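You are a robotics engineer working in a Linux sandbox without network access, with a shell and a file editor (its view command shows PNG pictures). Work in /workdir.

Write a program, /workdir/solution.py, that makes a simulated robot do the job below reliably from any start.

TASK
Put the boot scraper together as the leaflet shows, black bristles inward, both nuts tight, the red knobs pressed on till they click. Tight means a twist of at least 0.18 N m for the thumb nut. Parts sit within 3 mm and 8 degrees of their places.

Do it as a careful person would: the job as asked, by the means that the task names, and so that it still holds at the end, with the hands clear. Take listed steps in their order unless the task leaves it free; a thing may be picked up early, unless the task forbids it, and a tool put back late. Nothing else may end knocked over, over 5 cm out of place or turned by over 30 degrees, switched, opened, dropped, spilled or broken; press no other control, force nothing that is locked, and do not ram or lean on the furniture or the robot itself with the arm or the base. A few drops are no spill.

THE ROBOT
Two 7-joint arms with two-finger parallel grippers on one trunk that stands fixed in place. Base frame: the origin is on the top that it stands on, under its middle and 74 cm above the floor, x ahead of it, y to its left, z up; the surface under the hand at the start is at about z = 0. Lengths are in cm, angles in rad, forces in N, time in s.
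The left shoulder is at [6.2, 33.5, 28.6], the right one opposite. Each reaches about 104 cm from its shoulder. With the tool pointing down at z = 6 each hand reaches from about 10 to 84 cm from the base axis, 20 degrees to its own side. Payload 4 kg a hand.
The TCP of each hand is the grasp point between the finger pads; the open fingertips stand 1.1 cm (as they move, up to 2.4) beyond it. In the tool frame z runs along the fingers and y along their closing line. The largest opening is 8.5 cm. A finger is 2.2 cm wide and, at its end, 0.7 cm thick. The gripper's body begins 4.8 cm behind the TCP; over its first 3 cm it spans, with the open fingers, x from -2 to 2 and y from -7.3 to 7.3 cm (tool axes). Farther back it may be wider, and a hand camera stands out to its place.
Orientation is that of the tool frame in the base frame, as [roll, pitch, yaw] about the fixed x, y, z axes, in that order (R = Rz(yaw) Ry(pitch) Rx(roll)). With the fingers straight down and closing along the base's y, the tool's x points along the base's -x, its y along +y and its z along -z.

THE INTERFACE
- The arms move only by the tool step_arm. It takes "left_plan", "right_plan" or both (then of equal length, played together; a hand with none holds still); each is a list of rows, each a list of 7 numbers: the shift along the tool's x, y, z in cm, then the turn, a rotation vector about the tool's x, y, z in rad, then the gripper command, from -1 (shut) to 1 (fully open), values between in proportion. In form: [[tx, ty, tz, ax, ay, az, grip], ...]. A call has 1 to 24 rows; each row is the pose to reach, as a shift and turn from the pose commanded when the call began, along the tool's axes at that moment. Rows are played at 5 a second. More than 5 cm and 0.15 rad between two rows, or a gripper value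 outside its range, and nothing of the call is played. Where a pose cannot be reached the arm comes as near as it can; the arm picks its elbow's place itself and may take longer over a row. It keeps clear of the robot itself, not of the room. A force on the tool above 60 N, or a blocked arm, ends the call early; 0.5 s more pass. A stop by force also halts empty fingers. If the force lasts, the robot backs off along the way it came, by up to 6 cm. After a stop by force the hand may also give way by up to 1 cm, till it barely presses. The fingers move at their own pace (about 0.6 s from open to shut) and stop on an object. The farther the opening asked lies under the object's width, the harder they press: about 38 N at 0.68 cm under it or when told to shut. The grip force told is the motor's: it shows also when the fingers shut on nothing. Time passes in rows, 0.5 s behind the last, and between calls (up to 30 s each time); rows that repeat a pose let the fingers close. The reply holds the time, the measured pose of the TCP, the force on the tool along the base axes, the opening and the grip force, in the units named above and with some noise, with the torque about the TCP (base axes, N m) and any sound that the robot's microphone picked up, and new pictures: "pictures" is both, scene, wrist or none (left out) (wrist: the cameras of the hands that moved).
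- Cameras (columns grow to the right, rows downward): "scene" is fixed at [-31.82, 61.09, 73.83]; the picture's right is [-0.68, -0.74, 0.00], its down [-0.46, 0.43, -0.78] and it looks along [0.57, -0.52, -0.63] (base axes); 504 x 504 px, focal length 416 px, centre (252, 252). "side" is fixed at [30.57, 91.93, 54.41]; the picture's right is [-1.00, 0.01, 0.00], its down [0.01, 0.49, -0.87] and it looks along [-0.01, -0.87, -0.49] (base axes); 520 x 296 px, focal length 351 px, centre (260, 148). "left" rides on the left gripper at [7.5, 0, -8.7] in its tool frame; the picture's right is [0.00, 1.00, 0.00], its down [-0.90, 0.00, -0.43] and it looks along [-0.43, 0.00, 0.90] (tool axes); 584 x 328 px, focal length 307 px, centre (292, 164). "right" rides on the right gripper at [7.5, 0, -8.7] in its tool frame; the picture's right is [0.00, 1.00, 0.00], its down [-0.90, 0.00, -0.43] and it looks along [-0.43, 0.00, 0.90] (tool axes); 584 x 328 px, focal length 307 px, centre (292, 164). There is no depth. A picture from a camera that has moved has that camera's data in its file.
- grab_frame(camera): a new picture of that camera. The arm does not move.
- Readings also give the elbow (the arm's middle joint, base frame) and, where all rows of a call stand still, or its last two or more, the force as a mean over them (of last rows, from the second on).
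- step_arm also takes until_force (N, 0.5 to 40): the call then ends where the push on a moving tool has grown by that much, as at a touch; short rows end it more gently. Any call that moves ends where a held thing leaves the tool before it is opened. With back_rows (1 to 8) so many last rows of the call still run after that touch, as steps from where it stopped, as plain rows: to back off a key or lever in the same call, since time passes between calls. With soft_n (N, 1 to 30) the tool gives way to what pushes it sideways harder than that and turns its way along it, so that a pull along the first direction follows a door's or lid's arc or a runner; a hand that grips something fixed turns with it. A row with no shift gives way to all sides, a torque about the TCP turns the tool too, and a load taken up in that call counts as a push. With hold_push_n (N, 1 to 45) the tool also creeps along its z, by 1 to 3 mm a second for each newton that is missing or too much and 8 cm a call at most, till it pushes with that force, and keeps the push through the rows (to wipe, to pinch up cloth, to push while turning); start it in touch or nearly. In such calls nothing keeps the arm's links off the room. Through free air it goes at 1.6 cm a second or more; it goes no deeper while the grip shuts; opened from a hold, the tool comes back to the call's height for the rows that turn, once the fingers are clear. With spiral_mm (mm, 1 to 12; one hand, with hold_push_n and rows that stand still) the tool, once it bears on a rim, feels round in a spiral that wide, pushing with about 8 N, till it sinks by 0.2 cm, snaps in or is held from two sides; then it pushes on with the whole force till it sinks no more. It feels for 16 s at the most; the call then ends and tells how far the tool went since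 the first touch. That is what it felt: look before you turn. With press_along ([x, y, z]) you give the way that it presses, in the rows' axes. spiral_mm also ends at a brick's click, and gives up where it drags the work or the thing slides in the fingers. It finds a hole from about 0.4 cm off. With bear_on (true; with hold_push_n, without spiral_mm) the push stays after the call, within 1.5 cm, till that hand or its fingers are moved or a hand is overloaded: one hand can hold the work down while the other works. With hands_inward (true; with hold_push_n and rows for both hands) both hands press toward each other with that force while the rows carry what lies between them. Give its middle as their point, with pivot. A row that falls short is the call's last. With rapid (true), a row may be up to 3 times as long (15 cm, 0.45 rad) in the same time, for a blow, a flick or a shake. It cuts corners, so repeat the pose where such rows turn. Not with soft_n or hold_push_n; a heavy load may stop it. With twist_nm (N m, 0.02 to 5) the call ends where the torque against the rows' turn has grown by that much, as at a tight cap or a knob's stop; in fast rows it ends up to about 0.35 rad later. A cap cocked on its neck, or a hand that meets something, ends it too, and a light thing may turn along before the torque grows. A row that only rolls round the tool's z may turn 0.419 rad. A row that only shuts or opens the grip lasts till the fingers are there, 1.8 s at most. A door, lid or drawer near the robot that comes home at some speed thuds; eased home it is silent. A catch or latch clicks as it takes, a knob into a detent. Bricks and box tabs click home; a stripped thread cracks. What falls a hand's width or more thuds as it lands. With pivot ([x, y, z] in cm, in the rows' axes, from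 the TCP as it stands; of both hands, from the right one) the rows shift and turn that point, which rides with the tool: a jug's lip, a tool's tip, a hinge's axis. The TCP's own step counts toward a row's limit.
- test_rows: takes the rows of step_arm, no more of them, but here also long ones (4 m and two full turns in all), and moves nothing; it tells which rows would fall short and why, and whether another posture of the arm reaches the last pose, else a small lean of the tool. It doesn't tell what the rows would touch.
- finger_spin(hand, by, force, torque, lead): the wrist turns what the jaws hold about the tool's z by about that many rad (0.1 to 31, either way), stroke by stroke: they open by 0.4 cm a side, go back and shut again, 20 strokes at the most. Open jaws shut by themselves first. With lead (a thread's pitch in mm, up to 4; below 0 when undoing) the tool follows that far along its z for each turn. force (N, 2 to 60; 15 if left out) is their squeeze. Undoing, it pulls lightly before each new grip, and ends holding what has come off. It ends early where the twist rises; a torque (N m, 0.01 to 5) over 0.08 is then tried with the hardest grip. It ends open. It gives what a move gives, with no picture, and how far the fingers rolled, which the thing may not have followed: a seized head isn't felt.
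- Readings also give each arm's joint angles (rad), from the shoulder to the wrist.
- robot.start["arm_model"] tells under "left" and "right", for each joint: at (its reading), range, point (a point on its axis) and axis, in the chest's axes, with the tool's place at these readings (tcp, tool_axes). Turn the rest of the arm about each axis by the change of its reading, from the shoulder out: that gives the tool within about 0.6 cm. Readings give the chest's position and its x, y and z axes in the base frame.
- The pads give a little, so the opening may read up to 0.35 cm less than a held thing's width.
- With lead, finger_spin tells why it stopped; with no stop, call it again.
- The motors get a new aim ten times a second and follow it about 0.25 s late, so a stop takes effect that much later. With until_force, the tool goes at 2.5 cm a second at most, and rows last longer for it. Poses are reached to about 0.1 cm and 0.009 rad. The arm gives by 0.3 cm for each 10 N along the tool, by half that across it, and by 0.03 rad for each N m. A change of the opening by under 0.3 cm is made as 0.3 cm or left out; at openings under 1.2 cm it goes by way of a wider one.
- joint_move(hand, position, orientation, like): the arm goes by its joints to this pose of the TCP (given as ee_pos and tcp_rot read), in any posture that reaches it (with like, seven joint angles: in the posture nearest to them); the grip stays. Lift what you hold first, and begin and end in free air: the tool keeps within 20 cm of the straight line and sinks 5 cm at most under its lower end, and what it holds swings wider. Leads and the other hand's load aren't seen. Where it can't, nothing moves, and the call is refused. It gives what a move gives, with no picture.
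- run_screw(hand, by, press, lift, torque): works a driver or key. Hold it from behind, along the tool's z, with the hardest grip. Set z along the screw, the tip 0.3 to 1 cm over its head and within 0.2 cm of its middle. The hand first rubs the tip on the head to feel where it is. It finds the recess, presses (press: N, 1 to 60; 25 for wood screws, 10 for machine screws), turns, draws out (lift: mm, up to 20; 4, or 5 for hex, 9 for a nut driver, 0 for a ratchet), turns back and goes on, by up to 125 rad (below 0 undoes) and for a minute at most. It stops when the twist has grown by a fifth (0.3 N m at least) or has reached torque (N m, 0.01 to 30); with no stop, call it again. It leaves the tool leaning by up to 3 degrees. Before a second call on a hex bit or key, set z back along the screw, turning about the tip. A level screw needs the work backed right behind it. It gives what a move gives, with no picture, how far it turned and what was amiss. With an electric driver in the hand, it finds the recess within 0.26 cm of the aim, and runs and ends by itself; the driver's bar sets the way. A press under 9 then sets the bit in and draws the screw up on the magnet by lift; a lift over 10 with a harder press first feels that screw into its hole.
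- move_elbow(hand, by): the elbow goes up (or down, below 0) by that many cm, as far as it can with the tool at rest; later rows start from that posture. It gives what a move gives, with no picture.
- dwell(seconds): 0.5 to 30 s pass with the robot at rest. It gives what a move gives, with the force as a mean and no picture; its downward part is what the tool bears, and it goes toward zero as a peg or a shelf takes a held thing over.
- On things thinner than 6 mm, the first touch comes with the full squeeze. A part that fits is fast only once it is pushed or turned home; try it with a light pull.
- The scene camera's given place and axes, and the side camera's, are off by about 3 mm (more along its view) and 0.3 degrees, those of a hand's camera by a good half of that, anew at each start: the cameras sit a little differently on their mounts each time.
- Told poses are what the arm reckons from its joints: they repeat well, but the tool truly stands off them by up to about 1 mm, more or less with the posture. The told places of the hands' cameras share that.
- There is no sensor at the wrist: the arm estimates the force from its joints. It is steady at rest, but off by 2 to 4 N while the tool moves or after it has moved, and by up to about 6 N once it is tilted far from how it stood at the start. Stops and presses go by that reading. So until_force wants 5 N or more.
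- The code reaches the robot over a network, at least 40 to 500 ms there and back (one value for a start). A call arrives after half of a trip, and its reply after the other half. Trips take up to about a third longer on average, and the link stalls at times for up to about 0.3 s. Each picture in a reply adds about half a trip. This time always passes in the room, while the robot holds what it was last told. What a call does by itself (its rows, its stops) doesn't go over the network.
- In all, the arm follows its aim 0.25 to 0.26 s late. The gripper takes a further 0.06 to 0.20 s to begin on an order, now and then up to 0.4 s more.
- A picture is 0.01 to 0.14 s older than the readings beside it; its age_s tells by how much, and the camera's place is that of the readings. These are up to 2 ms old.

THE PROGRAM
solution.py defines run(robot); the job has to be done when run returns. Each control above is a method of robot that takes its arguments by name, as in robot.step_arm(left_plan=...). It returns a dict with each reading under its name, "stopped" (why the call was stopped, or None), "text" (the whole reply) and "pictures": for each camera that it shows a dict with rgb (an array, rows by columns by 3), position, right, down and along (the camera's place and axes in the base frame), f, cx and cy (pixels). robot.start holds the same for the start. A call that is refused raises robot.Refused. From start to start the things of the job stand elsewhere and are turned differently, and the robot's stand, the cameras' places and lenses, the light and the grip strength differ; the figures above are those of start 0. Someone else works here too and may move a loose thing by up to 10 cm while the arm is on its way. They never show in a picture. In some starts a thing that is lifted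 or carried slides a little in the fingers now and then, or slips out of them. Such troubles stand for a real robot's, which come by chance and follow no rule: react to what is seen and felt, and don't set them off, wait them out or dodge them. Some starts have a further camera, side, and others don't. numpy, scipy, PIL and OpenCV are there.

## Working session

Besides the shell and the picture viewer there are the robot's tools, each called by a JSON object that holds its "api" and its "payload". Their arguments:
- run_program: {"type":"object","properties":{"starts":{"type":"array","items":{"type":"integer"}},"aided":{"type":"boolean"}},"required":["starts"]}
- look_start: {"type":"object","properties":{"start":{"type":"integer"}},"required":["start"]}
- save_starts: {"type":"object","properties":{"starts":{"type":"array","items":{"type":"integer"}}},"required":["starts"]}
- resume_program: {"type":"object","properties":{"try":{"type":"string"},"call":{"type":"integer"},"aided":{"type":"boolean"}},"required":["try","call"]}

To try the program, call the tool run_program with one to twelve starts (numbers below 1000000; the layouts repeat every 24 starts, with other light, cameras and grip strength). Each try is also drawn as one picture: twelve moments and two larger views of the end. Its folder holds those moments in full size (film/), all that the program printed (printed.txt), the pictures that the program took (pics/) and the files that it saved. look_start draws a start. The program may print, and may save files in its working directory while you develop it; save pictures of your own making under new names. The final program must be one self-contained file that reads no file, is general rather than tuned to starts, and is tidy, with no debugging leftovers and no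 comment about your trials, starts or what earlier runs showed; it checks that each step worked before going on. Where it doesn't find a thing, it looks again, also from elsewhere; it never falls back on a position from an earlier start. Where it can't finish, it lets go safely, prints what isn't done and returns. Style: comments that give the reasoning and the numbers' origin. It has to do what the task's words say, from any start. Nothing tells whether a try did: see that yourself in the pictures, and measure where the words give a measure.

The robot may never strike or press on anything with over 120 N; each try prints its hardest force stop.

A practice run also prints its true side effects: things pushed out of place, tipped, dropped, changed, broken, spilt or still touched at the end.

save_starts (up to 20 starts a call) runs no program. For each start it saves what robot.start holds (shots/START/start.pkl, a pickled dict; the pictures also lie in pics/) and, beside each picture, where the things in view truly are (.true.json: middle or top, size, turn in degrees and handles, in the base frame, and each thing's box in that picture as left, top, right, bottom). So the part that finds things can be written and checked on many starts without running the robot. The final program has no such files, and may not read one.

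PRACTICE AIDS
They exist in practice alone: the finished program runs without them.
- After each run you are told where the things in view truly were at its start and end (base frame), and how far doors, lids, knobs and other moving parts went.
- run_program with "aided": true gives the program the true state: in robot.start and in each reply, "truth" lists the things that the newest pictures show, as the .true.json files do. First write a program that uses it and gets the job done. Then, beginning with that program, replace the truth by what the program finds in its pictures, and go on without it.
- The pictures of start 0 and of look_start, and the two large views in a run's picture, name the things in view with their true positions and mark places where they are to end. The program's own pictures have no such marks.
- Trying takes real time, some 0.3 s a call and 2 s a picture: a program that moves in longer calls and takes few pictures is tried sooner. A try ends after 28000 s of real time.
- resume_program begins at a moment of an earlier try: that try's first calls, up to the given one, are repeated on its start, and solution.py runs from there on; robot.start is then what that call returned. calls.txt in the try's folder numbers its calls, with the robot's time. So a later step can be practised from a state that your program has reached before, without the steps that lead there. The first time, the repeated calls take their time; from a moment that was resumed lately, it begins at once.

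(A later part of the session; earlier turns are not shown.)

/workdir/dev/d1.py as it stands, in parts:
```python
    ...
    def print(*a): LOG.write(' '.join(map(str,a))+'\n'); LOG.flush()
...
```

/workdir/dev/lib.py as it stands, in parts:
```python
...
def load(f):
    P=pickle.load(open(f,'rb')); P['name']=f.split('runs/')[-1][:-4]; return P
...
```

```bash
cd /workdir && cat dev/src/80_planning.py
```

```text
# --------------------------------------------------------------- planning

class Grasp:
    """A way to hold a part: the tool's pose in the part's frame, and the width between the pads."""

    def __init__(self, closing, approach, tips, width, cost=0.0):
        self.pose = frame(approach, np.cross(closing, approach), tips) @ shift(0, 0, -fingertip(width))
        self.width, self.cost = width, cost


def fan(closing, approach, tips, width, cost):
    """Grasps pitched about the closing line, whose pads' corners all reach equally deep."""
    return [Grasp(closing, apply(turn(closing, pitch), approach), tips - approach * PAD_HALF * abs(np.sin(pitch)),
                  width, cost + 4 * pitch ** 2) for pitch in np.array([0, 20, -20, 35, -35, 50, -50]) * DEG]


def grasps_round(heights, width):
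    """Grasps across a round part from all sides, with the tips a little past its middle."""
    return [Grasp(Y, approach, height * Z + depth * approach, width, 4 * (0.45 - depth) + 2 * (height - heights[0]))
            for approach in apply(turn(Y, circle(24)), Z) for height in heights for depth in (0.45, 0.25)]


# Long parts are best held off their middle, so that the camera sees most of them. A brush is held
# across its wood; one that lies on a flank can only be held across wood and bristles. A bar is held
# by the edges of a tab, which leaves its holes in view.
GRASPS = {
    SOLE: [grasp for x, cost in ((-3.0, 0), (-1.5, 1.5), (3.0, 3), (-4.8, 3), (4.8, 5))
           for grasp in fan(Y, -Z, (x, 0, 0.65), 3.16, cost) + fan(Y, -Z, (x, 0, 1.05), 3.16, cost + 1.5)
           + fan(Y, Z, (x, 0, 1.6), 3.16, cost)
           + [g for s in SIGNS for depth in (1.5, 1.0)
              for g in fan(Z, s * Y, (x, s * (depth - 1.58), 2.18), 4.36, cost + 3 - 2 * depth)]],
    BAR: [grasp for s, t in itertools.product(SIGNS, SIGNS)
          for grasp in fan(t * X, -Z, (s * 4.91, 1.03, 0.7), 4.18, 2 + 2 * t)
          + fan(t * X, unit(Z + Y), (s * 4.91, 1.8, 1.6), 4.18, 1)
          + fan(t * Z, Y, (s * 1.2, 0.5, 0.145), 0.29, 3)],
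    SIDE: [grasp for x, cost in ((2.5, 0), (-2.5, 0.7), (4.0, 2), (-4.0, 2.5))
           for grasp in [g for s in SIGNS for g in fan(s * Y, -Z, (s * x, 1.275, -0.3), 5.15, cost)]
           + fan(Z, Y, (x, 0.3, 0), 3.36, cost + 1) + fan(Z, -Y, (x, 0.1, 0), 3.36, cost + 1)],
    NUT: grasps_round([1.09], 2.6),
    KNOB: grasps_round([0.9, 1.3], 2.56),
}
# How a part may be put down: the axis that it tips about; its ways of lying, as an angle about that
# axis and the number of regrasps still needed from there; and how far off it may be let go and still
# drop into them. That is some 15 degrees less than the angle at which its weight passes its edge.
RESTS = {
    SOLE: (X, ((0, 0), (90, 1), (-90, 1)), (0, 15, 25, 30, 35, 40)),
    BAR: (X, ((0, 0),), (0, 15, 30, 40)),
    SIDE: (X, ((0, 0), (180, 0), (90, 1)), (0, 15, 25, 30, 35)),
    NUT: (Y, ((0, 0), (90, 1), (-90, 1)), (0, 15)),
    KNOB: (Y, ((0, 0), (90, 1), (-90, 1)), (0, 15, 30)),
}


class Seat:
    """A part's place, in the scraper's frame. The part meets its guide `entry` above it, and stays
    `proud` of it until it is screwed or pressed home."""

    def __init__(self, kind, pose, entry, proud=0.0):
        self.kind, self.pose, self.entry, self.proud = kind, pose, entry, proud


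# In the leaflet's order. Each bar's tabs and each side brush's bristles point inward.
SEATS = ([Seat(SOLE, shift(0, y, PLATE_TOP), LEDGE_TOP - PLATE_TOP) for y in (0, -SOLE_PITCH, SOLE_PITCH)]
         + [Seat(BAR, shift(s * STUD_X, 0, LEDGE_TOP) @ turn(Z, s * np.pi / 2), STUD_TOP - LEDGE_TOP) for s in SIGNS]
         + [Seat(NUT, shift(s * STUD_X, 0, 3.7), STUD_TOP - 3.7, 0.6) for s in SIGNS]
         + [Seat(SIDE, shift(0, s * POST_Y, z + 1.7) @ turn(Z, (1 + s) * np.pi / 2), TIP_TOP - z)
            for z in (PEDESTAL_TOP, PEDESTAL_TOP + 3.4) for s in SIGNS]
         + [Seat(KNOB, shift(0, s * POST_Y, POST_TOP), TIP_TOP - POST_TOP, 0.12) for s in SIGNS])
HOVER, STANDOFF = 2.2, 7.0  # a held part waits so high over its guide, an empty hand so far before a part


def raised(pose, height):
    return shift(0, 0, height) @ pose


def slant(tools):
    return angle_between(tools[..., :3, 2], -Z)


def crowding(gap):
    """The cost of working with so little room; positions are good to about a millimetre."""
    return np.inf if gap < 0.12 else 16 * max(0.6 - gap, 0) ** 2


def cheapest(candidates, complete, patience=150):
    """The least total cost and its result. Each candidate comes with the cost known
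    beforehand; `complete` gives the rest, which takes longer, and the result."""
    best, best_result = np.inf, None
    for count, (cost, *candidate) in enumerate(sorted(candidates, key=lambda entry: entry[0])):
        if cost >= best or (count >= patience and best_result is not None):
            break
        more, result = complete(*candidate)
        if cost + more < best:
            best, best_result = cost + more, result
    return best, best_result


class Way:
    """Straight moves of the tool: it starts from `posture`, works at `tool` with the
    fingers `opening` apart when they are open, and leaves along `track`."""

    def __init__(self, arm, posture, track, opening):
        self.arm, self.posture, self.opening = arm, posture, opening
        self.start, self.tool, *self.exit = track


class Planner:
    """Finds the grasps and ways for one part, in the scene as it is now."""

    def __init__(self, scene, part):
        self.scene, self.part, self.kind = scene, part, part.kind
        self.obstacles = {arm: scene.obstacles(arm, part) for arm in scene.body.arms}
        self.spins = turn(Z, circle(24)) if self.kind.is_round else self.kind.twins

    def room(self, obstacles, tool, hold, width, back):
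        """The gap round the gripper, shut on the part and as it comes or leaves open
        along `back`, and the opening that makes this gap widest."""
        points, radii = gripper_balls(round(width, 1))
        shut = obstacles.clearance(apply(tool, points), radii, 1.0)
        if shut < 0.12:
            return shut, width
        obstacles = obstacles + self.kind.shape.at(tool @ inverse(hold))
        tools = np.array([shift(*back * part) for part in (0, 0.12, 0.3, 0.6, 1)]) @ tool
        best = -np.inf, width
        for opening in width + np.array([1.4, 0.9, 0.6]):
            if best[0] < (opening - width) / 2:
                points, radii = gripper_balls(round(opening, 1))
                best = max(best, (obstacles.clearance(apply(tools, points), radii, 1.0), opening))
        return min(shut, best[0]), best[1]

    def reaches(self, arm, tracks):
        """For each track of tool poses that the arm can follow: the least cost, the track's
        number, and its postures, the best family first."""
        options, costs = postures(arm.side, tracks.reshape(-1, 4, 4))
        options = options.reshape(tracks.shape[:2] + options.shape[1:])
        costs = (costs.reshape(options.shape[:3]).max(1) + 0.3 * effort(arm.posture, options[:, 0])
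                 + 4 * np.abs(np.diff(options, axis=1)).max((1, 3)) ** 2)
        return [(cost.min(), k, options[k][:, cost.argsort()[:np.isfinite(cost).sum()]])
                for k, cost in enumerate(costs) if np.isfinite(cost.min())]

    def free_posture(self, arm, track, families):
        """The posture from which the links stay clear along a track that hasn't failed before, or None."""
        if any(side == arm.side and np.allclose(track[1], tool, atol=0.45) for side, tool in self.part.failures):
            return None
        return next((path[0] for path in np.swapaxes(families, 0, 1)[:8]
                     if arm.link_clearance(path, self.obstacles[arm]) >= 2), None)

    def way(self, arm, track, families, hold, width, back):
        """The cost for lack of room, and the Way along a track if there is one."""
        gap, opening = self.room(self.obstacles[arm], track[1], hold, width, back)
        posture = self.free_posture(arm, track, families) if np.isfinite(crowding(gap)) else None
        return (np.inf, None) if posture is None else (crowding(gap), Way(arm, posture, track, opening))

    def to_seat(self, arm, hold, width, seat, spins=None):
        """The cost and the Way of bringing the part straight down onto a seat."""
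        tools = self.scene.base @ seat.pose @ (self.spins if spins is None else spins) @ hold
        tools, rise = tools[slant(tools) < 25 * DEG], seat.entry + HOVER
        if not len(tools):
            return np.inf, None
        tracks = np.stack([raised(tools, rise), tools], 1)
        return cheapest([(cost + 14 * slant(tools[k]) ** 2, k, families)
                         for cost, k, families in self.reaches(arm, tracks)],
                        lambda k, families: self.way(arm, tracks[k], families, hold, width, rise * Z), 4)

    def releases(self, hold, width):
        """How the part could be let go over a bare board: cost, pose then, and pose once it has settled."""
        axis, rests, leans = RESTS[self.kind]
        found, floor = [], box(PLANK, 60, 60, (-9, 0))
        for (angle, regrasps), lean in itertools.product(rests, {s * lean for s in SIGNS for lean in leans}):
            poses = turn(axis, np.array([angle + lean, angle]) * DEG) @ shift(*-self.kind.outline.middle)
            pose, settled = (raised(pose, -apply(pose, self.kind.points)[:, 2].min()) for pose in poses)
            tool = pose @ hold
            if slant(tool) < 68 * DEG:
                gap = self.room(floor, tool, hold, width, -4 * tool[:3, 2])[0]
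                found.append((20 * regrasps + 12 * (lean * DEG) ** 2 + 4 * slant(tool) ** 2 + crowding(gap),
                              pose, settled))
        return sorted((entry for entry in found if np.isfinite(entry[0])), key=lambda entry: entry[0])

    def spots(self):
        """Places and headings on the board or the table where the part would lie free, with their costs."""
        base, found = self.scene.base, []
        others = self.scene.things(self.part) + (BOARD[1:] + STATION).at(base) + MAST + COLUMNS
        half, breadth = self.kind.outline.radius - 1.5, np.ptp(self.kind.points[:, 1]) / 2
        for x, y, heading in itertools.product(np.arange(-27, 28, 3), np.arange(-42, 43, 3), circle(12)):
            spot = shift(x, y, 0) @ turn(Z, heading)
            spine = apply(spot, np.outer(spaced(-half, half, 2), X))
            past_edge = np.max(np.abs(spine[:, :2]) - (BOARD_X, BOARD_Y), 1)
            if past_edge.max() < -breadth - 1 or past_edge.min() > breadth + 2.5:
                level = BOARD_TOP if past_edge.max() < 0 else 0
                gap = others.clearance(apply(base, spine + (level + 0.5) * Z), breadth, 7)
                if gap > 2.3:
                    found.append((0.15 * (7 - gap) ** 2 + 0.03 * np.hypot(x, y) + (0 if level else 1.5),
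                                  base @ raised(spot, level)))
        return sorted(found, key=lambda entry: entry[0])[:300]

    def to_board(self, arm, hold, width):
        """The cost of putting the part down on the board, with the Way and the pose it will settle in."""
        def place(pose, settled):
            tools = np.array([spot for _, spot in self.spots]) @ pose @ hold
            tracks = np.stack([raised(tools, 4), tools, tools @ shift(0, 0, -5)], 1)

            def check(k, families):
                cost, way = self.way(arm, tracks[k], families, hold, width, -5 * tools[k, :3, 2])
                return cost, (way, self.spots[k][1] @ settled)

            return cheapest([(cost + self.spots[k][0], k, families)
                             for cost, k, families in self.reaches(arm, tracks)], check, 12)

        return cheapest(self.releases(hold, width), place, 1) if self.spots else (np.inf, None)

    def pick(self, seat=None):
        """The best grasp and the Way to it, for going on to a seat or else to the board; or None."""
        pose = self.part.pose
        if self.kind.is_round:  # with its y level, a round part on its side can be taken from above
            pose = frame(pose[:3, 2], Z, pose[:3, 3])
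        # The part first rises off any peg or post, then leaves the way that the hand came.
        cloud = apply(pose, self.kind.points)
        guides = (BASE + BOARD).at(self.scene.base).near(cloud, 0.1).bounds()[1][:, 2]
        rise = max([1.0, *(guides - cloud[:, 2].min() + 0.6)])
        candidates = []
        for grasp in GRASPS[self.kind]:
            tools = pose @ self.spins @ grasp.pose
            tools = tools[(slant(tools) < 56 * DEG) & (np.abs(tools[:, 2, 1]) < 0.4)]
            if seat:
                onward = 0 if slant(grasp.pose) < 25 * DEG or slant(grasp.pose @ HALF_Y) < 25 * DEG else np.inf
            else:
                onward = len(tools) and min([np.inf] + [r[0] for r in self.releases(grasp.pose, grasp.width)])
            if len(tools) and np.isfinite(onward):
                backed = tools @ shift(0, 0, -STANDOFF)
                tracks = np.stack([backed, tools, raised(tools, rise), raised(backed, rise)], 1)
                candidates += [(cost + grasp.cost + onward + 4 * slant(tools[k]) ** 2 + arm.reluctance(pose[:3, 3]),
                                arm, grasp, onward, tracks[k], families)
                               for arm in self.scene.body.arms for cost, k, families in self.reaches(arm, tracks)]

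        @functools.lru_cache(None)
        def going_on(arm, grasp):
            if seat:
                return self.to_seat(arm, grasp.pose, grasp.width, seat)[0]
            return self.to_board(arm, grasp.pose, grasp.width)[0]

        def complete(arm, grasp, onward, track, families):
            cost, way = self.way(arm, track, families, grasp.pose, grasp.width, -STANDOFF * track[1, :3, 2])
            return (cost + going_on(arm, grasp) - onward, (grasp, way)) if way else (np.inf, None)

        return cheapest(candidates, complete, 60)[1]

    def shove(self):
        """The Way to push the part into the open with shut fingers, and its pose then; or None."""
        pose, middle = self.part.pose, self.part.middle
        cloud = apply(pose, self.kind.points)
        floor = cloud[:, 2].min()
        others = (self.scene.fixtures() + self.scene.things(self.part)).near(cloud, 12)
        body = cloud[cloud[:, 2] > floor + 0.4]
        walls = others[others.bounds()[1][:, 2] > floor + 0.4]

        def gaps(push):
            return walls.distances(body + push).min(0, initial=3)

        candidates, hold = [], Grasp(Y, -Z, (0, 0, 0), 0).pose
        for heading in levelled(pose) @ turn(Z, circle(12 if self.kind.is_round else 4)):
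            along = heading[:3, 0]
            behind = np.max((middle - cloud) @ along)
            push = along * max(3.5, 0.9 * behind)
            x, y, _ = apply(inverse(self.scene.base), middle + push)
            is_free = min(gaps(push * part).min() for part in (0.25, 0.5, 0.75, 1)) > min(0, gaps(0).min()) - 0.3
            gain = gaps(push).mean() - gaps(0).mean()
            if is_free and gain > 0.03 and all(low < v < high for v, (low, high) in zip((x, y), NEAR_BOARD)):
                # The fingers push with their flank, 0.5 cm over the floor, from 0.8 cm behind the part.
                reach = along * (behind + PAD_HALF + 0.8)
                tips = shift(*(middle - reach)[:2], floor + 0.5) @ frame(Z, along, (0, 0, 0))
                tools = tips @ turn(Y, np.array([0, -0.35]))[:, None] @ turn(Z, circle(2)) @ hold
                tools = tools.reshape(-1, 4, 4)
                ends = shift(*push + 0.8 * along) @ tools
                tracks = np.stack([tools @ shift(0, 0, -STANDOFF), tools, ends, raised(shift(*-along / 2) @ ends, 6)], 1)
                candidates += [(cost - 20 * gain + arm.reluctance(middle) + 8 * slant(tools[k]), arm, tracks[k], families, push)
                               for arm in self.scene.body.arms for cost, k, families in self.reaches(arm, tracks)]

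        def complete(arm, track, families, push):
            points, radii = gripper_balls(0)
            obstacles = self.obstacles[arm]
            gap = min((obstacles + self.part.shape).clearance(apply(along_line(*track[:2], 5), points), radii),
                      obstacles.clearance(apply(along_line(*track[1:3], 8), points), radii))
            posture = self.free_posture(arm, track, families)
            if posture is None:
                return np.inf, None
            return crowding(gap), (Way(arm, posture, track, 0), shift(*push) @ pose)

        return cheapest(candidates, complete)[1]
```

```bash
cd /workdir && cat dev/src/90_job.py
```

```text
# ---------------------------------------------------------------- the job

TOUCH = 8.0          # the force reading drifts by up to 6 N, so less would stop the arm in free air
TIGHT = 0.4          # N m; about twice what is asked, as the torque reading is coarse
STROKE = 0.6         # the fingers clear the bar's tabs within this angle of its length, either way
STILL = 8            # rows of a call that only pushes


class Job:
    def __init__(self, body):
        self.body, self.scene = body, Scene(body)

    # ---- taking and holding

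    def take(self, part, grasp, way):
        """Picks a part up. A last picture from the hand shows whether it still lies there."""
        arm, kind, planned = way.arm, part.kind, part.pose
        arm.open_to(way.opening)
        self.scene.go(arm, way.posture)
        view = self.scene.view(arm)
        sights = self.scene.sights([view], part.middle, part)
        prior = belief(planned, (0.12, 0.12, 0.05), (0.02, 0.02, 0.03))
        part.pose = kind.outline.fit(planned, sights, (0.4, 0.25, 0.15), prior) if sights else planned
        if not (sights and self.scene.refresh([view], part) and kind.shows(part.pose, sights)):
            raise Setback('something has been moved')
        seen = shift(*part.middle - kind.middle(planned)) if kind.is_round else part.pose @ inverse(planned)
        start, tool, *exit = (seen @ pose for pose in (way.start, way.tool, *way.exit))
        part.failures.append((arm.side, way.tool))
        if not arm.can_slide(start, tool, *exit):
            raise NoWay("the arm can't reach a " + kind.name)
        if arm.slide(tool @ shift(0, 0, -2.5), until_force=12) or arm.slide(tool, 0.6, until_force=12):
            arm.slide(start)
            raise Setback('the fingers met something on their way to a ' + kind.name)
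        arm.open_to(0)
        if not -0.45 < arm.gap - grasp.width < 0.35 or arm.gap < 0.1:
            arm.open_to(way.opening)
            arm.slide(start)
            raise Setback("the fingers didn't shut on the " + kind.name)
        arm.part, arm.width = part, arm.gap
        arm.hold = arm.first_hold = self.squared(kind, inverse(part.pose) @ arm.tool, grasp.pose)
        for pose in exit:
            if arm.slide(pose, 0.8, until_force=15):
                raise Setback('a %s is caught' % kind.name)
        part.failures.pop()

    @staticmethod
    def squared(kind, hold, planned):
        """The pads centre a part and square it up; only its place and pitch between them stay as they were."""
        part = inverse(planned)
        seen = kind.nearest_twin(inverse(hold), part)
        twist = twist_between(part, seen, kind.middle(part)) * [1, 0, 1, 0, 1, 0]
        return inverse(twisted(part, twist, kind.middle(part)))

    def look_in_hand(self, arm):
        """Takes a picture and finds the part between the fingers, where it may have slid."""
        part, kind, view = arm.part, arm.part.kind, self.scene.view(arm)
        sights, axes, pads = [Sight(view, self.scene.things(part))], arm.tool[:3, :3], apply(arm.tool, 1.5 * Z)
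        expected = arm.tool @ inverse(arm.first_hold)
        steady = kind.outline.fit(expected, sights, (0.3, 0.2, 0.15),
                                  belief(expected, (0.08, 0.03, 0.05), (0.01, 0.015, 0.01), axes))
        slid = []
        for x, z, pitch in itertools.product((-0.7, 0, 0.7), (0, 0.7), (-0.25, 0, 0.25)):
            pose = twisted(expected, np.r_[axes @ (x, 0, z), axes[:, 1] * pitch], pads)
            slid.append(kind.outline.fit(pose, sights, (0.7, 0.45, 0.3, 0.2, 0.15),
                                         belief(pose, (1, 0.05, 1), (0.02, 0.3, 0.03), axes)))
        best = max(slid, key=lambda pose: kind.evidence(pose, sights[0]))
        has_slid = kind.evidence(best, sights[0]) > 1.1 * kind.evidence(steady, sights[0]) + 15
        if DEBUG: DEBUG(kind, sights, steady, best, axes)
        part.pose = kind.nearest_twin(best if has_slid else steady, expected)
        arm.hold = inverse(part.pose) @ arm.tool
        if has_slid:
            arm.first_hold = arm.hold
        return view

    def let_go(self, arm, opening):
        arm.part = None
        arm.open_to(opening)

    def put_down(self, arm):
        """Lays the held part on a free spot of the board, as near to upright as can be."""
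        part = arm.part
        plan = Planner(self.scene, part).to_board(arm, arm.hold, arm.width)[1]
        if plan is None:
            raise NoWay('no room to put a %s down' % part.kind.name)
        way, settled = plan
        self.scene.go(arm, way.posture, part)
        arm.slide(raised(way.tool, 1.0), 1.0, until_force=TOUCH) or arm.slide(raised(way.tool, -0.25), 0.2, until_force=5)
        self.let_go(arm, way.opening)
        part.pose = settled
        arm.slide(arm.tool @ shift(0, 0, -5), 0.6, until_force=20)

    # ---- fitting

    def line_up(self, arm, seat):
        """The tool's pose with the held part on its seat, from a picture that shows both."""
        part = arm.part
        view = self.look_in_hand(arm)
        target = part.kind.nearest_twin(self.scene.base_in([view], part) @ seat.pose, part.pose)
        return raised(target @ arm.hold, seat.proud)

    def insert(self, arm, seat):
        """Lowers the held part onto its seat. Where it stands on a rim, the arm feels for the way in."""
        goal = self.line_up(arm, seat)
        arm.slide(raised(goal, seat.entry - seat.proud + 0.7), until_force=12)
        goal = self.line_up(arm, seat)
        arm.slide(raised(goal, seat.entry - seat.proud + 0.3))
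        for attempt in range(3):
            arm.slide(raised(arm.tool, -0.3 - (arm.tool - goal)[2, 3]), 0.35, until_force=TOUCH)
            down = (-arm.tool[2, :3]).tolist()
            arm.play(arm.rows([arm.tool] * 5), hold_push_n=10, press_along=down)
            if (arm.tool - goal)[2, 3] > 0.4:
                arm.play(arm.rows([arm.tool] * 3), hold_push_n=12, press_along=down, spiral_mm=3)
            if (arm.tool - goal)[2, 3] <= 0.4:
                arm.slide(raised(arm.tool, 0.05))
                return True
        return False

    def sits(self, part, seat, views):
        """Whether these views show the part on the seat, and no better higher up or askew."""
        kind, base = part.kind, self.scene.base_in(views, part)
        expected = kind.nearest_twin(raised(base @ seat.pose, 0 if part.is_home else seat.proud), part.pose)
        sights, middle = self.scene.sights(views, kind.middle(expected), part), kind.middle(expected)
        if not sights:
            return False
        seated = kind.outline.fit(expected, sights, (0.3, 0.2, 0.15), belief(expected, (0.08,) * 3, (0.02,) * 3))
        rivals = []
        for rise, tilt in [(0.5, 0 * Z), (1.0, 0 * Z)] + [(0.5, s * axis * 0.15) for s in SIGNS for axis in (X, Y)]:
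            pose = twisted(expected, np.r_[rise * Z, tilt], middle)
            pose = kind.outline.fit(pose, sights, (0.5, 0.3, 0.2, 0.15), belief(pose, (0.2, 0.2, 0.3), (0.1,) * 3))
            distance, angle = kind.apart(pose, expected)
            if distance > 0.35 or angle > 8 * DEG:
                rivals.append(pose)
        evidence = [sum(kind.evidence(pose, sight) for sight in sights) for pose in [seated] + rivals]
        if DEBUG: log('   sits: ev', np.array(evidence).round(), kind.shows(seated, sights), twist_between(expected, seated, middle))
        return kind.shows(seated, sights) and max(evidence) < 1.1 * evidence[0] + 15

    def confirm(self, part, seat, views):
        """Checks a part on its seat; if the first picture leaves doubt, from other sides too."""
        part.pose = part.kind.nearest_twin(raised(self.scene.base @ seat.pose, 0 if part.is_home else seat.proud), part.pose)
        while not (views and self.sits(part, seat, views[-2:])):
            if len(views) > 3:
                part.seat, part.is_home = None, False
                raise Setback("a %s doesn't sit in its place" % part.kind.name)
            views = views + [self.scene.look_at(part.middle, 22, 0.5, views, part)]
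        part.seat = seat

    def fit(self, arm, seat):
        """Carries the held part to its seat and leaves it there."""
        part = arm.part
        for _ in range(3):
            way = Planner(self.scene, part).to_seat(arm, arm.hold, arm.width, seat)[1]
            if way is None:
                break
            self.scene.go(arm, way.posture, part)
            if self.insert(arm, seat):
                self.let_go(arm, way.opening)
                arm.slide(raised(arm.tool, 6), 1.0, until_force=20)
                return self.confirm(part, seat, [self.scene.view(arm)])
            arm.slide(raised(arm.tool, (way.start - arm.tool)[2, 3]), 1.0, until_force=25)
            self.look_in_hand(arm)
        raise Setback("a %s won't go onto its seat" % part.kind.name)

    def over(self, part, tips, width, spins):
        """Brings a hand over a seated part, fingers down. Returns the arm and the tool's
        pose with the fingertips so high over the part's seat."""
        hold, planner = Grasp(Y, -Z, tips * Z, width).pose, Planner(self.scene, part)
        plans = [(arm.reluctance(part.middle), arm) for arm in self.body.arms]
        way = cheapest(plans, lambda arm: planner.to_seat(arm, hold, width, part.seat, spins))[1]
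        if way is None:
            raise NoWay('no hand reaches the ' + part.kind.name)
        way.arm.open_to(width and way.opening)
        self.scene.go(way.arm, way.posture)
        return way.arm, self.scene.base_in([self.scene.view(way.arm)]) @ inverse(self.scene.base) @ way.tool

    def tighten(self, part):
        """Screws a nut down, stroke by stroke, till the twist rises. It takes about six turns."""
        arm, tool = self.over(part, 0.75, 2.6, turn(Z, circle(2)))
        stops = 0
        if arm.slide(tool, 0.6, until_force=12):
            raise Setback('the fingers met something beside a nut')
        for stroke in range(70):
            arm.opening = 3.2
            back = arm.line_to(tool @ turn(Z, -STROKE), turning=0.4)
            arm.play(arm.rows([arm.tool, *back, back[-1]], [3.2] * (len(back) + 1) + [0]))
            arm.opening = 0
            if abs(arm.gap - 2.6) > 0.4:
                raise Setback("the fingers didn't shut on the nut")
            options = {'hold_push_n': 6} if stroke == 0 else {'twist_nm': TIGHT}
            stopped = arm.play(arm.rows(arm.line_to(tool @ turn(Z, STROKE), turning=0.16)), **options)
            stops = stops + 1 if stopped else 0
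            if stops == 2:
                break
        arm.open_to(3.2)
        arm.slide(tool)
        arm.slide(raised(tool, 6), 1.0, until_force=20)
        if stops < 2:
            raise Setback("a nut doesn't get tight")
        part.is_home = True
        self.confirm(part, part.seat, [self.scene.view(arm)])

    def press(self, part):
        """Presses a knob on with the shut fingertips till it clicks."""
        arm, tool = self.over(part, 2.09 + part.seat.proud, 0, None)
        arm.slide(raised(tool, -0.3), 0.35, until_force=TOUCH)
        heard = ''
        for force in (20, 30, 38, 45):
            if 'heard' not in heard:
                arm.play(arm.rows([arm.tool] * STILL), hold_push_n=force)
                heard = self.body.reply['text']
        arm.slide(raised(tool, 6))
        if 'heard' not in heard:
            raise Setback("a knob doesn't click")
        part.is_home = True
        self.confirm(part, part.seat, [self.scene.view(arm)])

    # ---- the order of work

    def move(self, part, seat=None):
        """Takes a part to a seat, or else to a free spot; tells whether it could be grasped for that."""
        plan = Planner(self.scene, part).pick(seat)
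        if plan:
            arm = plan[1].arm
            self.take(part, *plan)
            self.look_in_hand(arm)
            self.fit(arm, seat) if seat else self.put_down(arm)
        return bool(plan)

    def shove(self, part):
        """Pushes a part into the open; tells whether there was a way to."""
        plan = Planner(self.scene, part).shove()
        if plan:
            way, pose = plan
            way.arm.open_to(0)
            self.scene.go(way.arm, way.posture)
            if not self.scene.refresh([self.scene.view(way.arm)]):
                raise Setback('something has been moved')
            part.failures.append((way.arm.side, way.tool))
            if way.arm.slide(way.tool, 0.8, until_force=12):
                way.arm.slide(way.start)
                raise Setback('the fingers met something beside a ' + part.kind.name)
            way.arm.slide(way.exit[0], 0.5, until_force=12)
            way.arm.slide(shift(*(way.exit[1] - way.exit[0])[:3, 3]) @ way.arm.tool, 1.0, until_force=15)
            part.pose = pose
        return bool(plan)

    def bring(self, seat):
        """One move toward filling a seat: a part goes onto it, or is laid down better, or gets room."""
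        parts = sorted(self.scene.loose(seat.kind), key=lambda part: (len(part.failures), -abs(part.pose[2, 2])))
        for part in parts:
            self.scene.examine(part)
            if self.move(part, seat) or self.move(part):
                return
        for part in parts:
            if self.shove(part):
                return
            cloud = apply(part.pose, part.kind.points)
            for other in [other for other in self.scene.parts if other.seat is None and other not in parts
                          and other.shape.clearance(cloud, enough=5) < 4]:
                self.scene.examine(other)
                if self.move(other) or self.shove(other):
                    return
        raise Setback("no %s can be %s" % (seat.kind.name, 'grasped' if parts else 'found'))

    def steps_left(self):
        """What is still to do, in the leaflet's order."""
        steps = []
        for seat in SEATS:
            part = next((part for part in self.scene.parts if part.seat is seat), None)
            if part is None:
                steps.append((self.bring, seat))
            elif seat.proud and not part.is_home:
                steps.append((self.tighten if seat.kind is NUT else self.press, part))
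        return steps

    def free_hands(self):
        for arm in self.body.arms:
            if arm.part:
                try:
                    arm.check_load()
                    self.put_down(arm)
                except Setback:
                    self.let_go(arm, OPEN)

    def work(self):
        is_known, setbacks = False, 0
        for _ in range(45):
            if setbacks > 4: return
            try:
                if not is_known:
                    self.free_hands()
                    self.scene.survey()
                    is_known = True
                if not self.steps_left():
                    return
                action, thing = self.steps_left()[0]
                action(thing)
            except Setback as setback:
                print('Setback:', setback)
                is_known = False; setbacks += 1


def run(robot):
    job = Job(Body(robot))
    job.work()
    job.free_hands()
    for arm in job.body.arms:
        job.scene.park(arm)
    print('left:', len(job.steps_left()))
```

```bash
cd /workdir && cat dev/d2.py && cat dev/lib.py && cat tmp/p1.py && python3 - <<'E'
import pickle,numpy as np
np.set_printoptions(precision=2,suppress=True,linewidth=200)
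P=pickle.load(open('runs/015_start0/probe.pkl','rb'))
print(len(P))
from collections import Counter
import re
print(Counter(re.sub(r'[\d.]+','#',p[-1])[:200] for p in P).most_common(12))
E
```

```text
def run(robot):
    import pickle
    body=Body(robot); sc=Scene(body); rng=np.random.default_rng(int(robot.start['left_ee_pos'][0]*100)); out=[]
    for arm in body.arms:
        for centre in ((6,33),(6,-33),(0,0)):
            tools=[]
            while len(tools)<45:
                a=rng.uniform(-1.7,1.7); r=rng.uniform(6,20); gap=rng.choice([0,4,6.6])
                T=shift(centre[0]+r*np.cos(a),centre[1]+r*np.sin(a),rng.uniform(3,4.5))@turn(Z,rng.uniform(0,7))@turn(Y,rng.choice([0,.35,.6,.87])*rng.choice([1,-1]))@turn(X,np.pi)
                pts,rad=gripper_balls(float(gap)); c=(MAST+COLUMNS).clearance(apply(T,pts),rad,6)
                if not 0.2<c<4.5: continue
                Q,C=postures(arm.side,T[None]); q=Q[0,C[0].argmin()]
                if not np.isfinite(C.min()) or arm.link_clearance(q[None],MAST+COLUMNS+arm.other.shape(arm.other.rest))<2: continue
                tools.append((T,gap,c,q))
            sc.park(arm.other)
            T=shift(centre[0]+22,centre[1],22)@turn(X,np.pi); Q,C=postures(arm.side,np.array([T@turn(Z,a) for a in (0,np.pi)])); k=np.unravel_index(C.argmin(),C.shape)
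            try: sc.go(arm,Q[k])
            except Setback as e: print(e)
            for T,gap,c,q in tools:
                t=robot.test_rows(**{arm.side+'_plan':arm.rows([T],[gap])})['text']; out.append((arm.side,centre,T,gap,c,q,t))
    pickle.dump(out,open('probe.pkl','wb'))
import glob,pickle,json,sys,types,numpy as np
from PIL import Image,ImageDraw
np.set_printoptions(precision=3,suppress=True,linewidth=200)
for _f in sorted(glob.glob('/workdir/dev/src/*.py')): exec(compile(open(_f).read(),_f,'exec'))
def start(s): return pickle.load(open(f'/workdir/shots/{s}/start.pkl','rb'))
def truths(s):
    T={}
    for f in sorted(glob.glob(f'/workdir/shots/{s}/pics/*.true.json')):
        for t in json.load(open(f))['things']: T[(t['name'],tuple(t['centre']))]=t
    return list(T.values())
def true_base(T):
    l=[t for t in T if 'leaflet' in t['name']][0]
    R=turn(Z,(l['yaw']+90)*DEG); c=np.array(l['centre'])-27.3*R[:3,0]
    return shift(c[0],c[1],0)@R
TK={'sole brush':(SOLE_SHAPE,90,(0,0,2.2)),'clamp bar':(BAR_SHAPE,0,(0,.45,1.5)),'side brush':(SIDE_SHAPE,-90,(0,1.3,0)),'thumb nut':(NUT_SHAPE,0,(0,0,.8)),'red knob':(KNOB_SHAPE,0,(0,0,1.05))}
def true_pose(t):
    _,a,c=TK[t['name']]
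    return shift(*t['centre'])@turn(Z,(t['yaw']+a)*DEG)@shift(*-np.array(c))
def tool_pose(d,h):
    T=shift(*d[h+'_ee_pos']); T[:3,:3]=Rotation.from_euler('xyz',d[h+'_tcp_rot']).as_matrix(); return T
def stack(ims,out,cols=1):
    rows=[ims[i:i+cols] for i in range(0,len(ims),cols)]
    W=max(sum(i.width for i in r) for r in rows); H=sum(max(i.height for i in r) for r in rows)
    M=Image.new('RGB',(W,H)); y=0
    for r in rows:
        x=0
        for i in r: M.paste(i,(x,y)); x+=i.width
        y+=max(i.height for i in r)
    M.save(out)
def outline(P,shape,s=2,crop=None):
    """picture with the shape's solid boundaries drawn"""
    H,W=P['rgb'].shape[:2]; crop=crop or (0,0,W,H)
    u,v=np.meshgrid((np.arange(crop[0]*s,crop[2]*s)+.5)/s,(np.arange(crop[1]*s,crop[3]*s)+.5)/s)
    rays=(np.array(P['along'])+((u-P['cx'])/P['f'])[...,None]*np.array(P['right'])+((v-P['cy'])/P['f'])[...,None]*np.array(P['down'])).reshape(-1,3)
    best=np.full(len(rays),np.inf); idx=np.full(len(rays),-1)
    for k in range(len(shape)):
        e=shape[k:k+1].spans(np.array(P['position'],float),rays)[0][0]; e[e<0]=np.inf; m=e<best; best[m]=e[m]; idx[m]=k
    idx=idx.reshape(u.shape); e=np.zeros(u.shape,bool); e[1:]|=idx[1:]!=idx[:-1]; e[:,1:]|=idx[:,1:]!=idx[:,:-1]
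    im=np.array(Image.fromarray(P['rgb']).crop(crop).resize(u.shape[::-1],Image.BICUBIC)); im[e]=(0,255,255)
    return Image.fromarray(im)
def load(f):
    P=pickle.load(open(f,'rb')); P['name']=f.split('runs/')[-1][:-4]; return P
def static(P,B=None):
    B=P['B'] if B is None else B
    return (TABLE_TOP+BOARD+STATION).at(B)+MAST+COLUMNS
def own(P): return fingers(min(8.5,P['read'][P['side']+'_finger_gap'])).at(tool_pose(P['read'],P['side']))
def show_fit(P,view,items,s=3,pad=14,crop=None):
    """items: (outline,pose,sight)"""
    I=Image.fromarray(P['rgb']).resize((584*s,328*s),Image.BICUBIC); d=ImageDraw.Draw(I); U=[]
    for o,pose,sight in items:
        pts,g,off,dis,sz,sc=o.measure(pose,sight,0.3); uv=view.project(pts)[0]; U.append(uv)
        for p,k,e in zip(uv*s,dis,np.abs(off)/sc): d.ellipse([p[0]-1,p[1]-1,p[0]+1,p[1]+1],fill=(0,255,255) if k>.3 and e<2 else (255,0,255))
    if crop is None:
        u=np.concatenate(U) if U else np.zeros((0,2))
        crop=(*np.clip(u.min(0)-pad,0,[584,328]),*np.clip(u.max(0)+pad,0,[584,328])) if len(u) else (0,0,20,20)
    I=I.crop(tuple(int(c*s) for c in crop)); ImageDraw.Draw(I).text((1,1),P.get('name','')[9:],fill=(255,255,0)); return I
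KN={k.name:k for k in KINDS}
class _R: pass
def replay(f,B=None):
    """scene, arm and view of a logged picture"""
    P=load(f); r=_R(); r.start=P['read']; body=Body(r); sc=Scene.__new__(Scene); sc.body=body; sc.base=P['B'] if B is None else B; sc.parts=[]
    arm=[a for a in body.arms if a.side==P['side']][0]; arm.mount=P['mount']
    for name,pose,seat,held in P['parts']:
        p=Part(KN[name],pose); p.seat=None if seat is None else SEATS[seat]; sc.parts.append(p)
        if held: arm.part=p; arm.hold=P['hold']; arm.width=arm.gap
    return P,sc,arm,View(P,sc.fixtures()+arm.shape()+arm.other.shape(),arm.mount)
def pk(run,n): return glob.glob('/workdir/runs/%s/%03d_*.pkl'%(run,n))[0]
import sys,time; sys.path.insert(0,'/workdir/dev')
from lib import *
from fake import Fake
import os
KN={k.name:k for k in KINDS}
def world(n):
    r=Fake(n); body=Body(r); T=truths(n); sc=Scene.__new__(Scene); sc.body=body; sc.base=true_base(T); sc.parts=[]
    for a in body.arms: a.rest=sc.rest_posture(a)
    f='/workdir/tmp/fit_%d.pkl'%n; fits=pickle.load(open(f,'rb')) if os.path.exists(f) else []
    for t in T:
        if t['name'] in KN:
            k=KN[t['name']]; pose=true_pose(t)
            if t['tilt']>2:
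                near=[p for nm,p in fits if nm==k.name and length(apply(p,TK[nm][2])-t['centre'])<1.5]
                if near: pose=near[0]
                else: # choose the tilt axis that rests best
                    c=np.array(t['centre']); sup=(TABLE_TOP+BOARD).at(sc.base)
                    pose=max((twisted(pose,np.r_[0,0,0,np.cos(a),np.sin(a),0]*t['tilt']*DEG,c) for a in circle(72)),key=lambda p:sup.clearance(apply(p,k.points)))
            sc.parts.append(Part(k,pose))
    return sc
def desc(g,w,sc):
    return '%s slant %.0f open %.1f cost %.1f'%(w.arm.side[0],slant(w.tool)/DEG,w.opening-g.width,g.cost)
if __name__=='__main__':
  for n in map(int,sys.argv[1:]):
    sc=world(n); print('start',n,len(sc.parts))
    for seat in SEATS:
        parts=sorted(sc.loose(seat.kind),key=lambda p:-p.pose[2,2])
        if not parts: print('  none',seat.kind.name); continue
        part=parts[0]; line='  %s tilt %.0f:'%(part.kind.name[:6],angle_between(part.pose[:3,2],Z)/DEG); odd=False
        for k in range(4):
            t0=time.time(); pl=Planner(sc,part); r=pl.pick(seat)
            if r:
                g,w=r; c,w2=pl.to_seat(w.arm,g.pose,g.width,seat); line+=' '+desc(g,w,sc)+' > seat %.1f open %.1f (%.1fs)'%(c,w2.opening-g.width,time.time()-t0)
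                odd|=c>4.5 or slant(w.tool)>.1 or time.time()-t0>4 or w.opening-g.width<1
                w.arm.posture=w2.posture; w.arm.other.posture=w.arm.other.rest; break
            odd=True; r=pl.pick()
            if not r: line+=' NO WAY (%.1fs)'%(time.time()-t0); break
            g,w=r; c,(w2,settled)=pl.to_board(w.arm,g.pose,g.width)
            lean=angle_between((w2.tool@inverse(g.pose))[:3,2],settled[:3,2])/DEG
            line+=' '+desc(g,w,sc)+' > board %.1f slant %.0f lean %.0f at %s (%.1fs)\n        '%(c,slant(w2.tool)/DEG,lean,apply(inverse(sc.base),settled[:3,3])[:2].round(),time.time()-t0)
            part.pose=settled
        if odd: print(line)
        part.seat=seat; part.pose=sc.base@seat.pose
270
[('every row is in reach', 206), ("right hand would fall short: row # (row #: the arm would meet the robot's body; short by # cm and # rad; another posture of the arm reaches the last pose)", 12), ('left hand would fall short: row # (row #: joint # at its end (# is at the shoulder); short by # cm and # rad; another posture of the arm reaches the last pose)', 9), ("left hand would fall short: row # (row #: the arm would meet the robot's body; short by # cm and # rad; another posture of the arm reaches the last pose)", 7), ('right hand would fall short: row # (row #: joint # at its end (# is at the shoulder); short by # cm and # rad; another posture of the arm reaches the last pose)', 5), ("right hand would fall short: row # (row #: the arm would meet the robot's body; short by # cm and # rad; no clear posture reaches the last pose from here; it does with the tool turned by [#, #, #] rad", 4), ("left hand would fall short: row # (row #: the arm would meet the robot's body; short by # cm and # rad; no clear posture reaches the last pose from here; it does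 with the tool turned by [-#, #, -#] ra", 3), ("left hand would fall short: row # (row #: the arm would meet the robot's body; short by # cm and # rad; no clear posture reaches the last pose from here)", 3), ("right hand would fall short: row # (row #: the arm would meet the robot's body; short by # cm and # rad; no clear posture reaches the last pose from here; it does with the tool turned by [-#, #, #] ra", 3), ("right hand would fall short: row # (row #: the arm would meet the robot's body; short by # cm and # rad; no clear posture reaches the last pose from here)", 3), ("left hand would fall short: row # (row #: the arm would meet the robot's body; short by # cm and # rad; no clear posture reaches the last pose from here; it does with the tool turned by [#, #, #] rad ", 2), ("left hand would fall short: row # (row #: the arm would meet the robot's body; short by # cm and # rad; no clear posture reaches the last pose from here; it does with the tool turned by [-#, #, #] rad", 2)]
```

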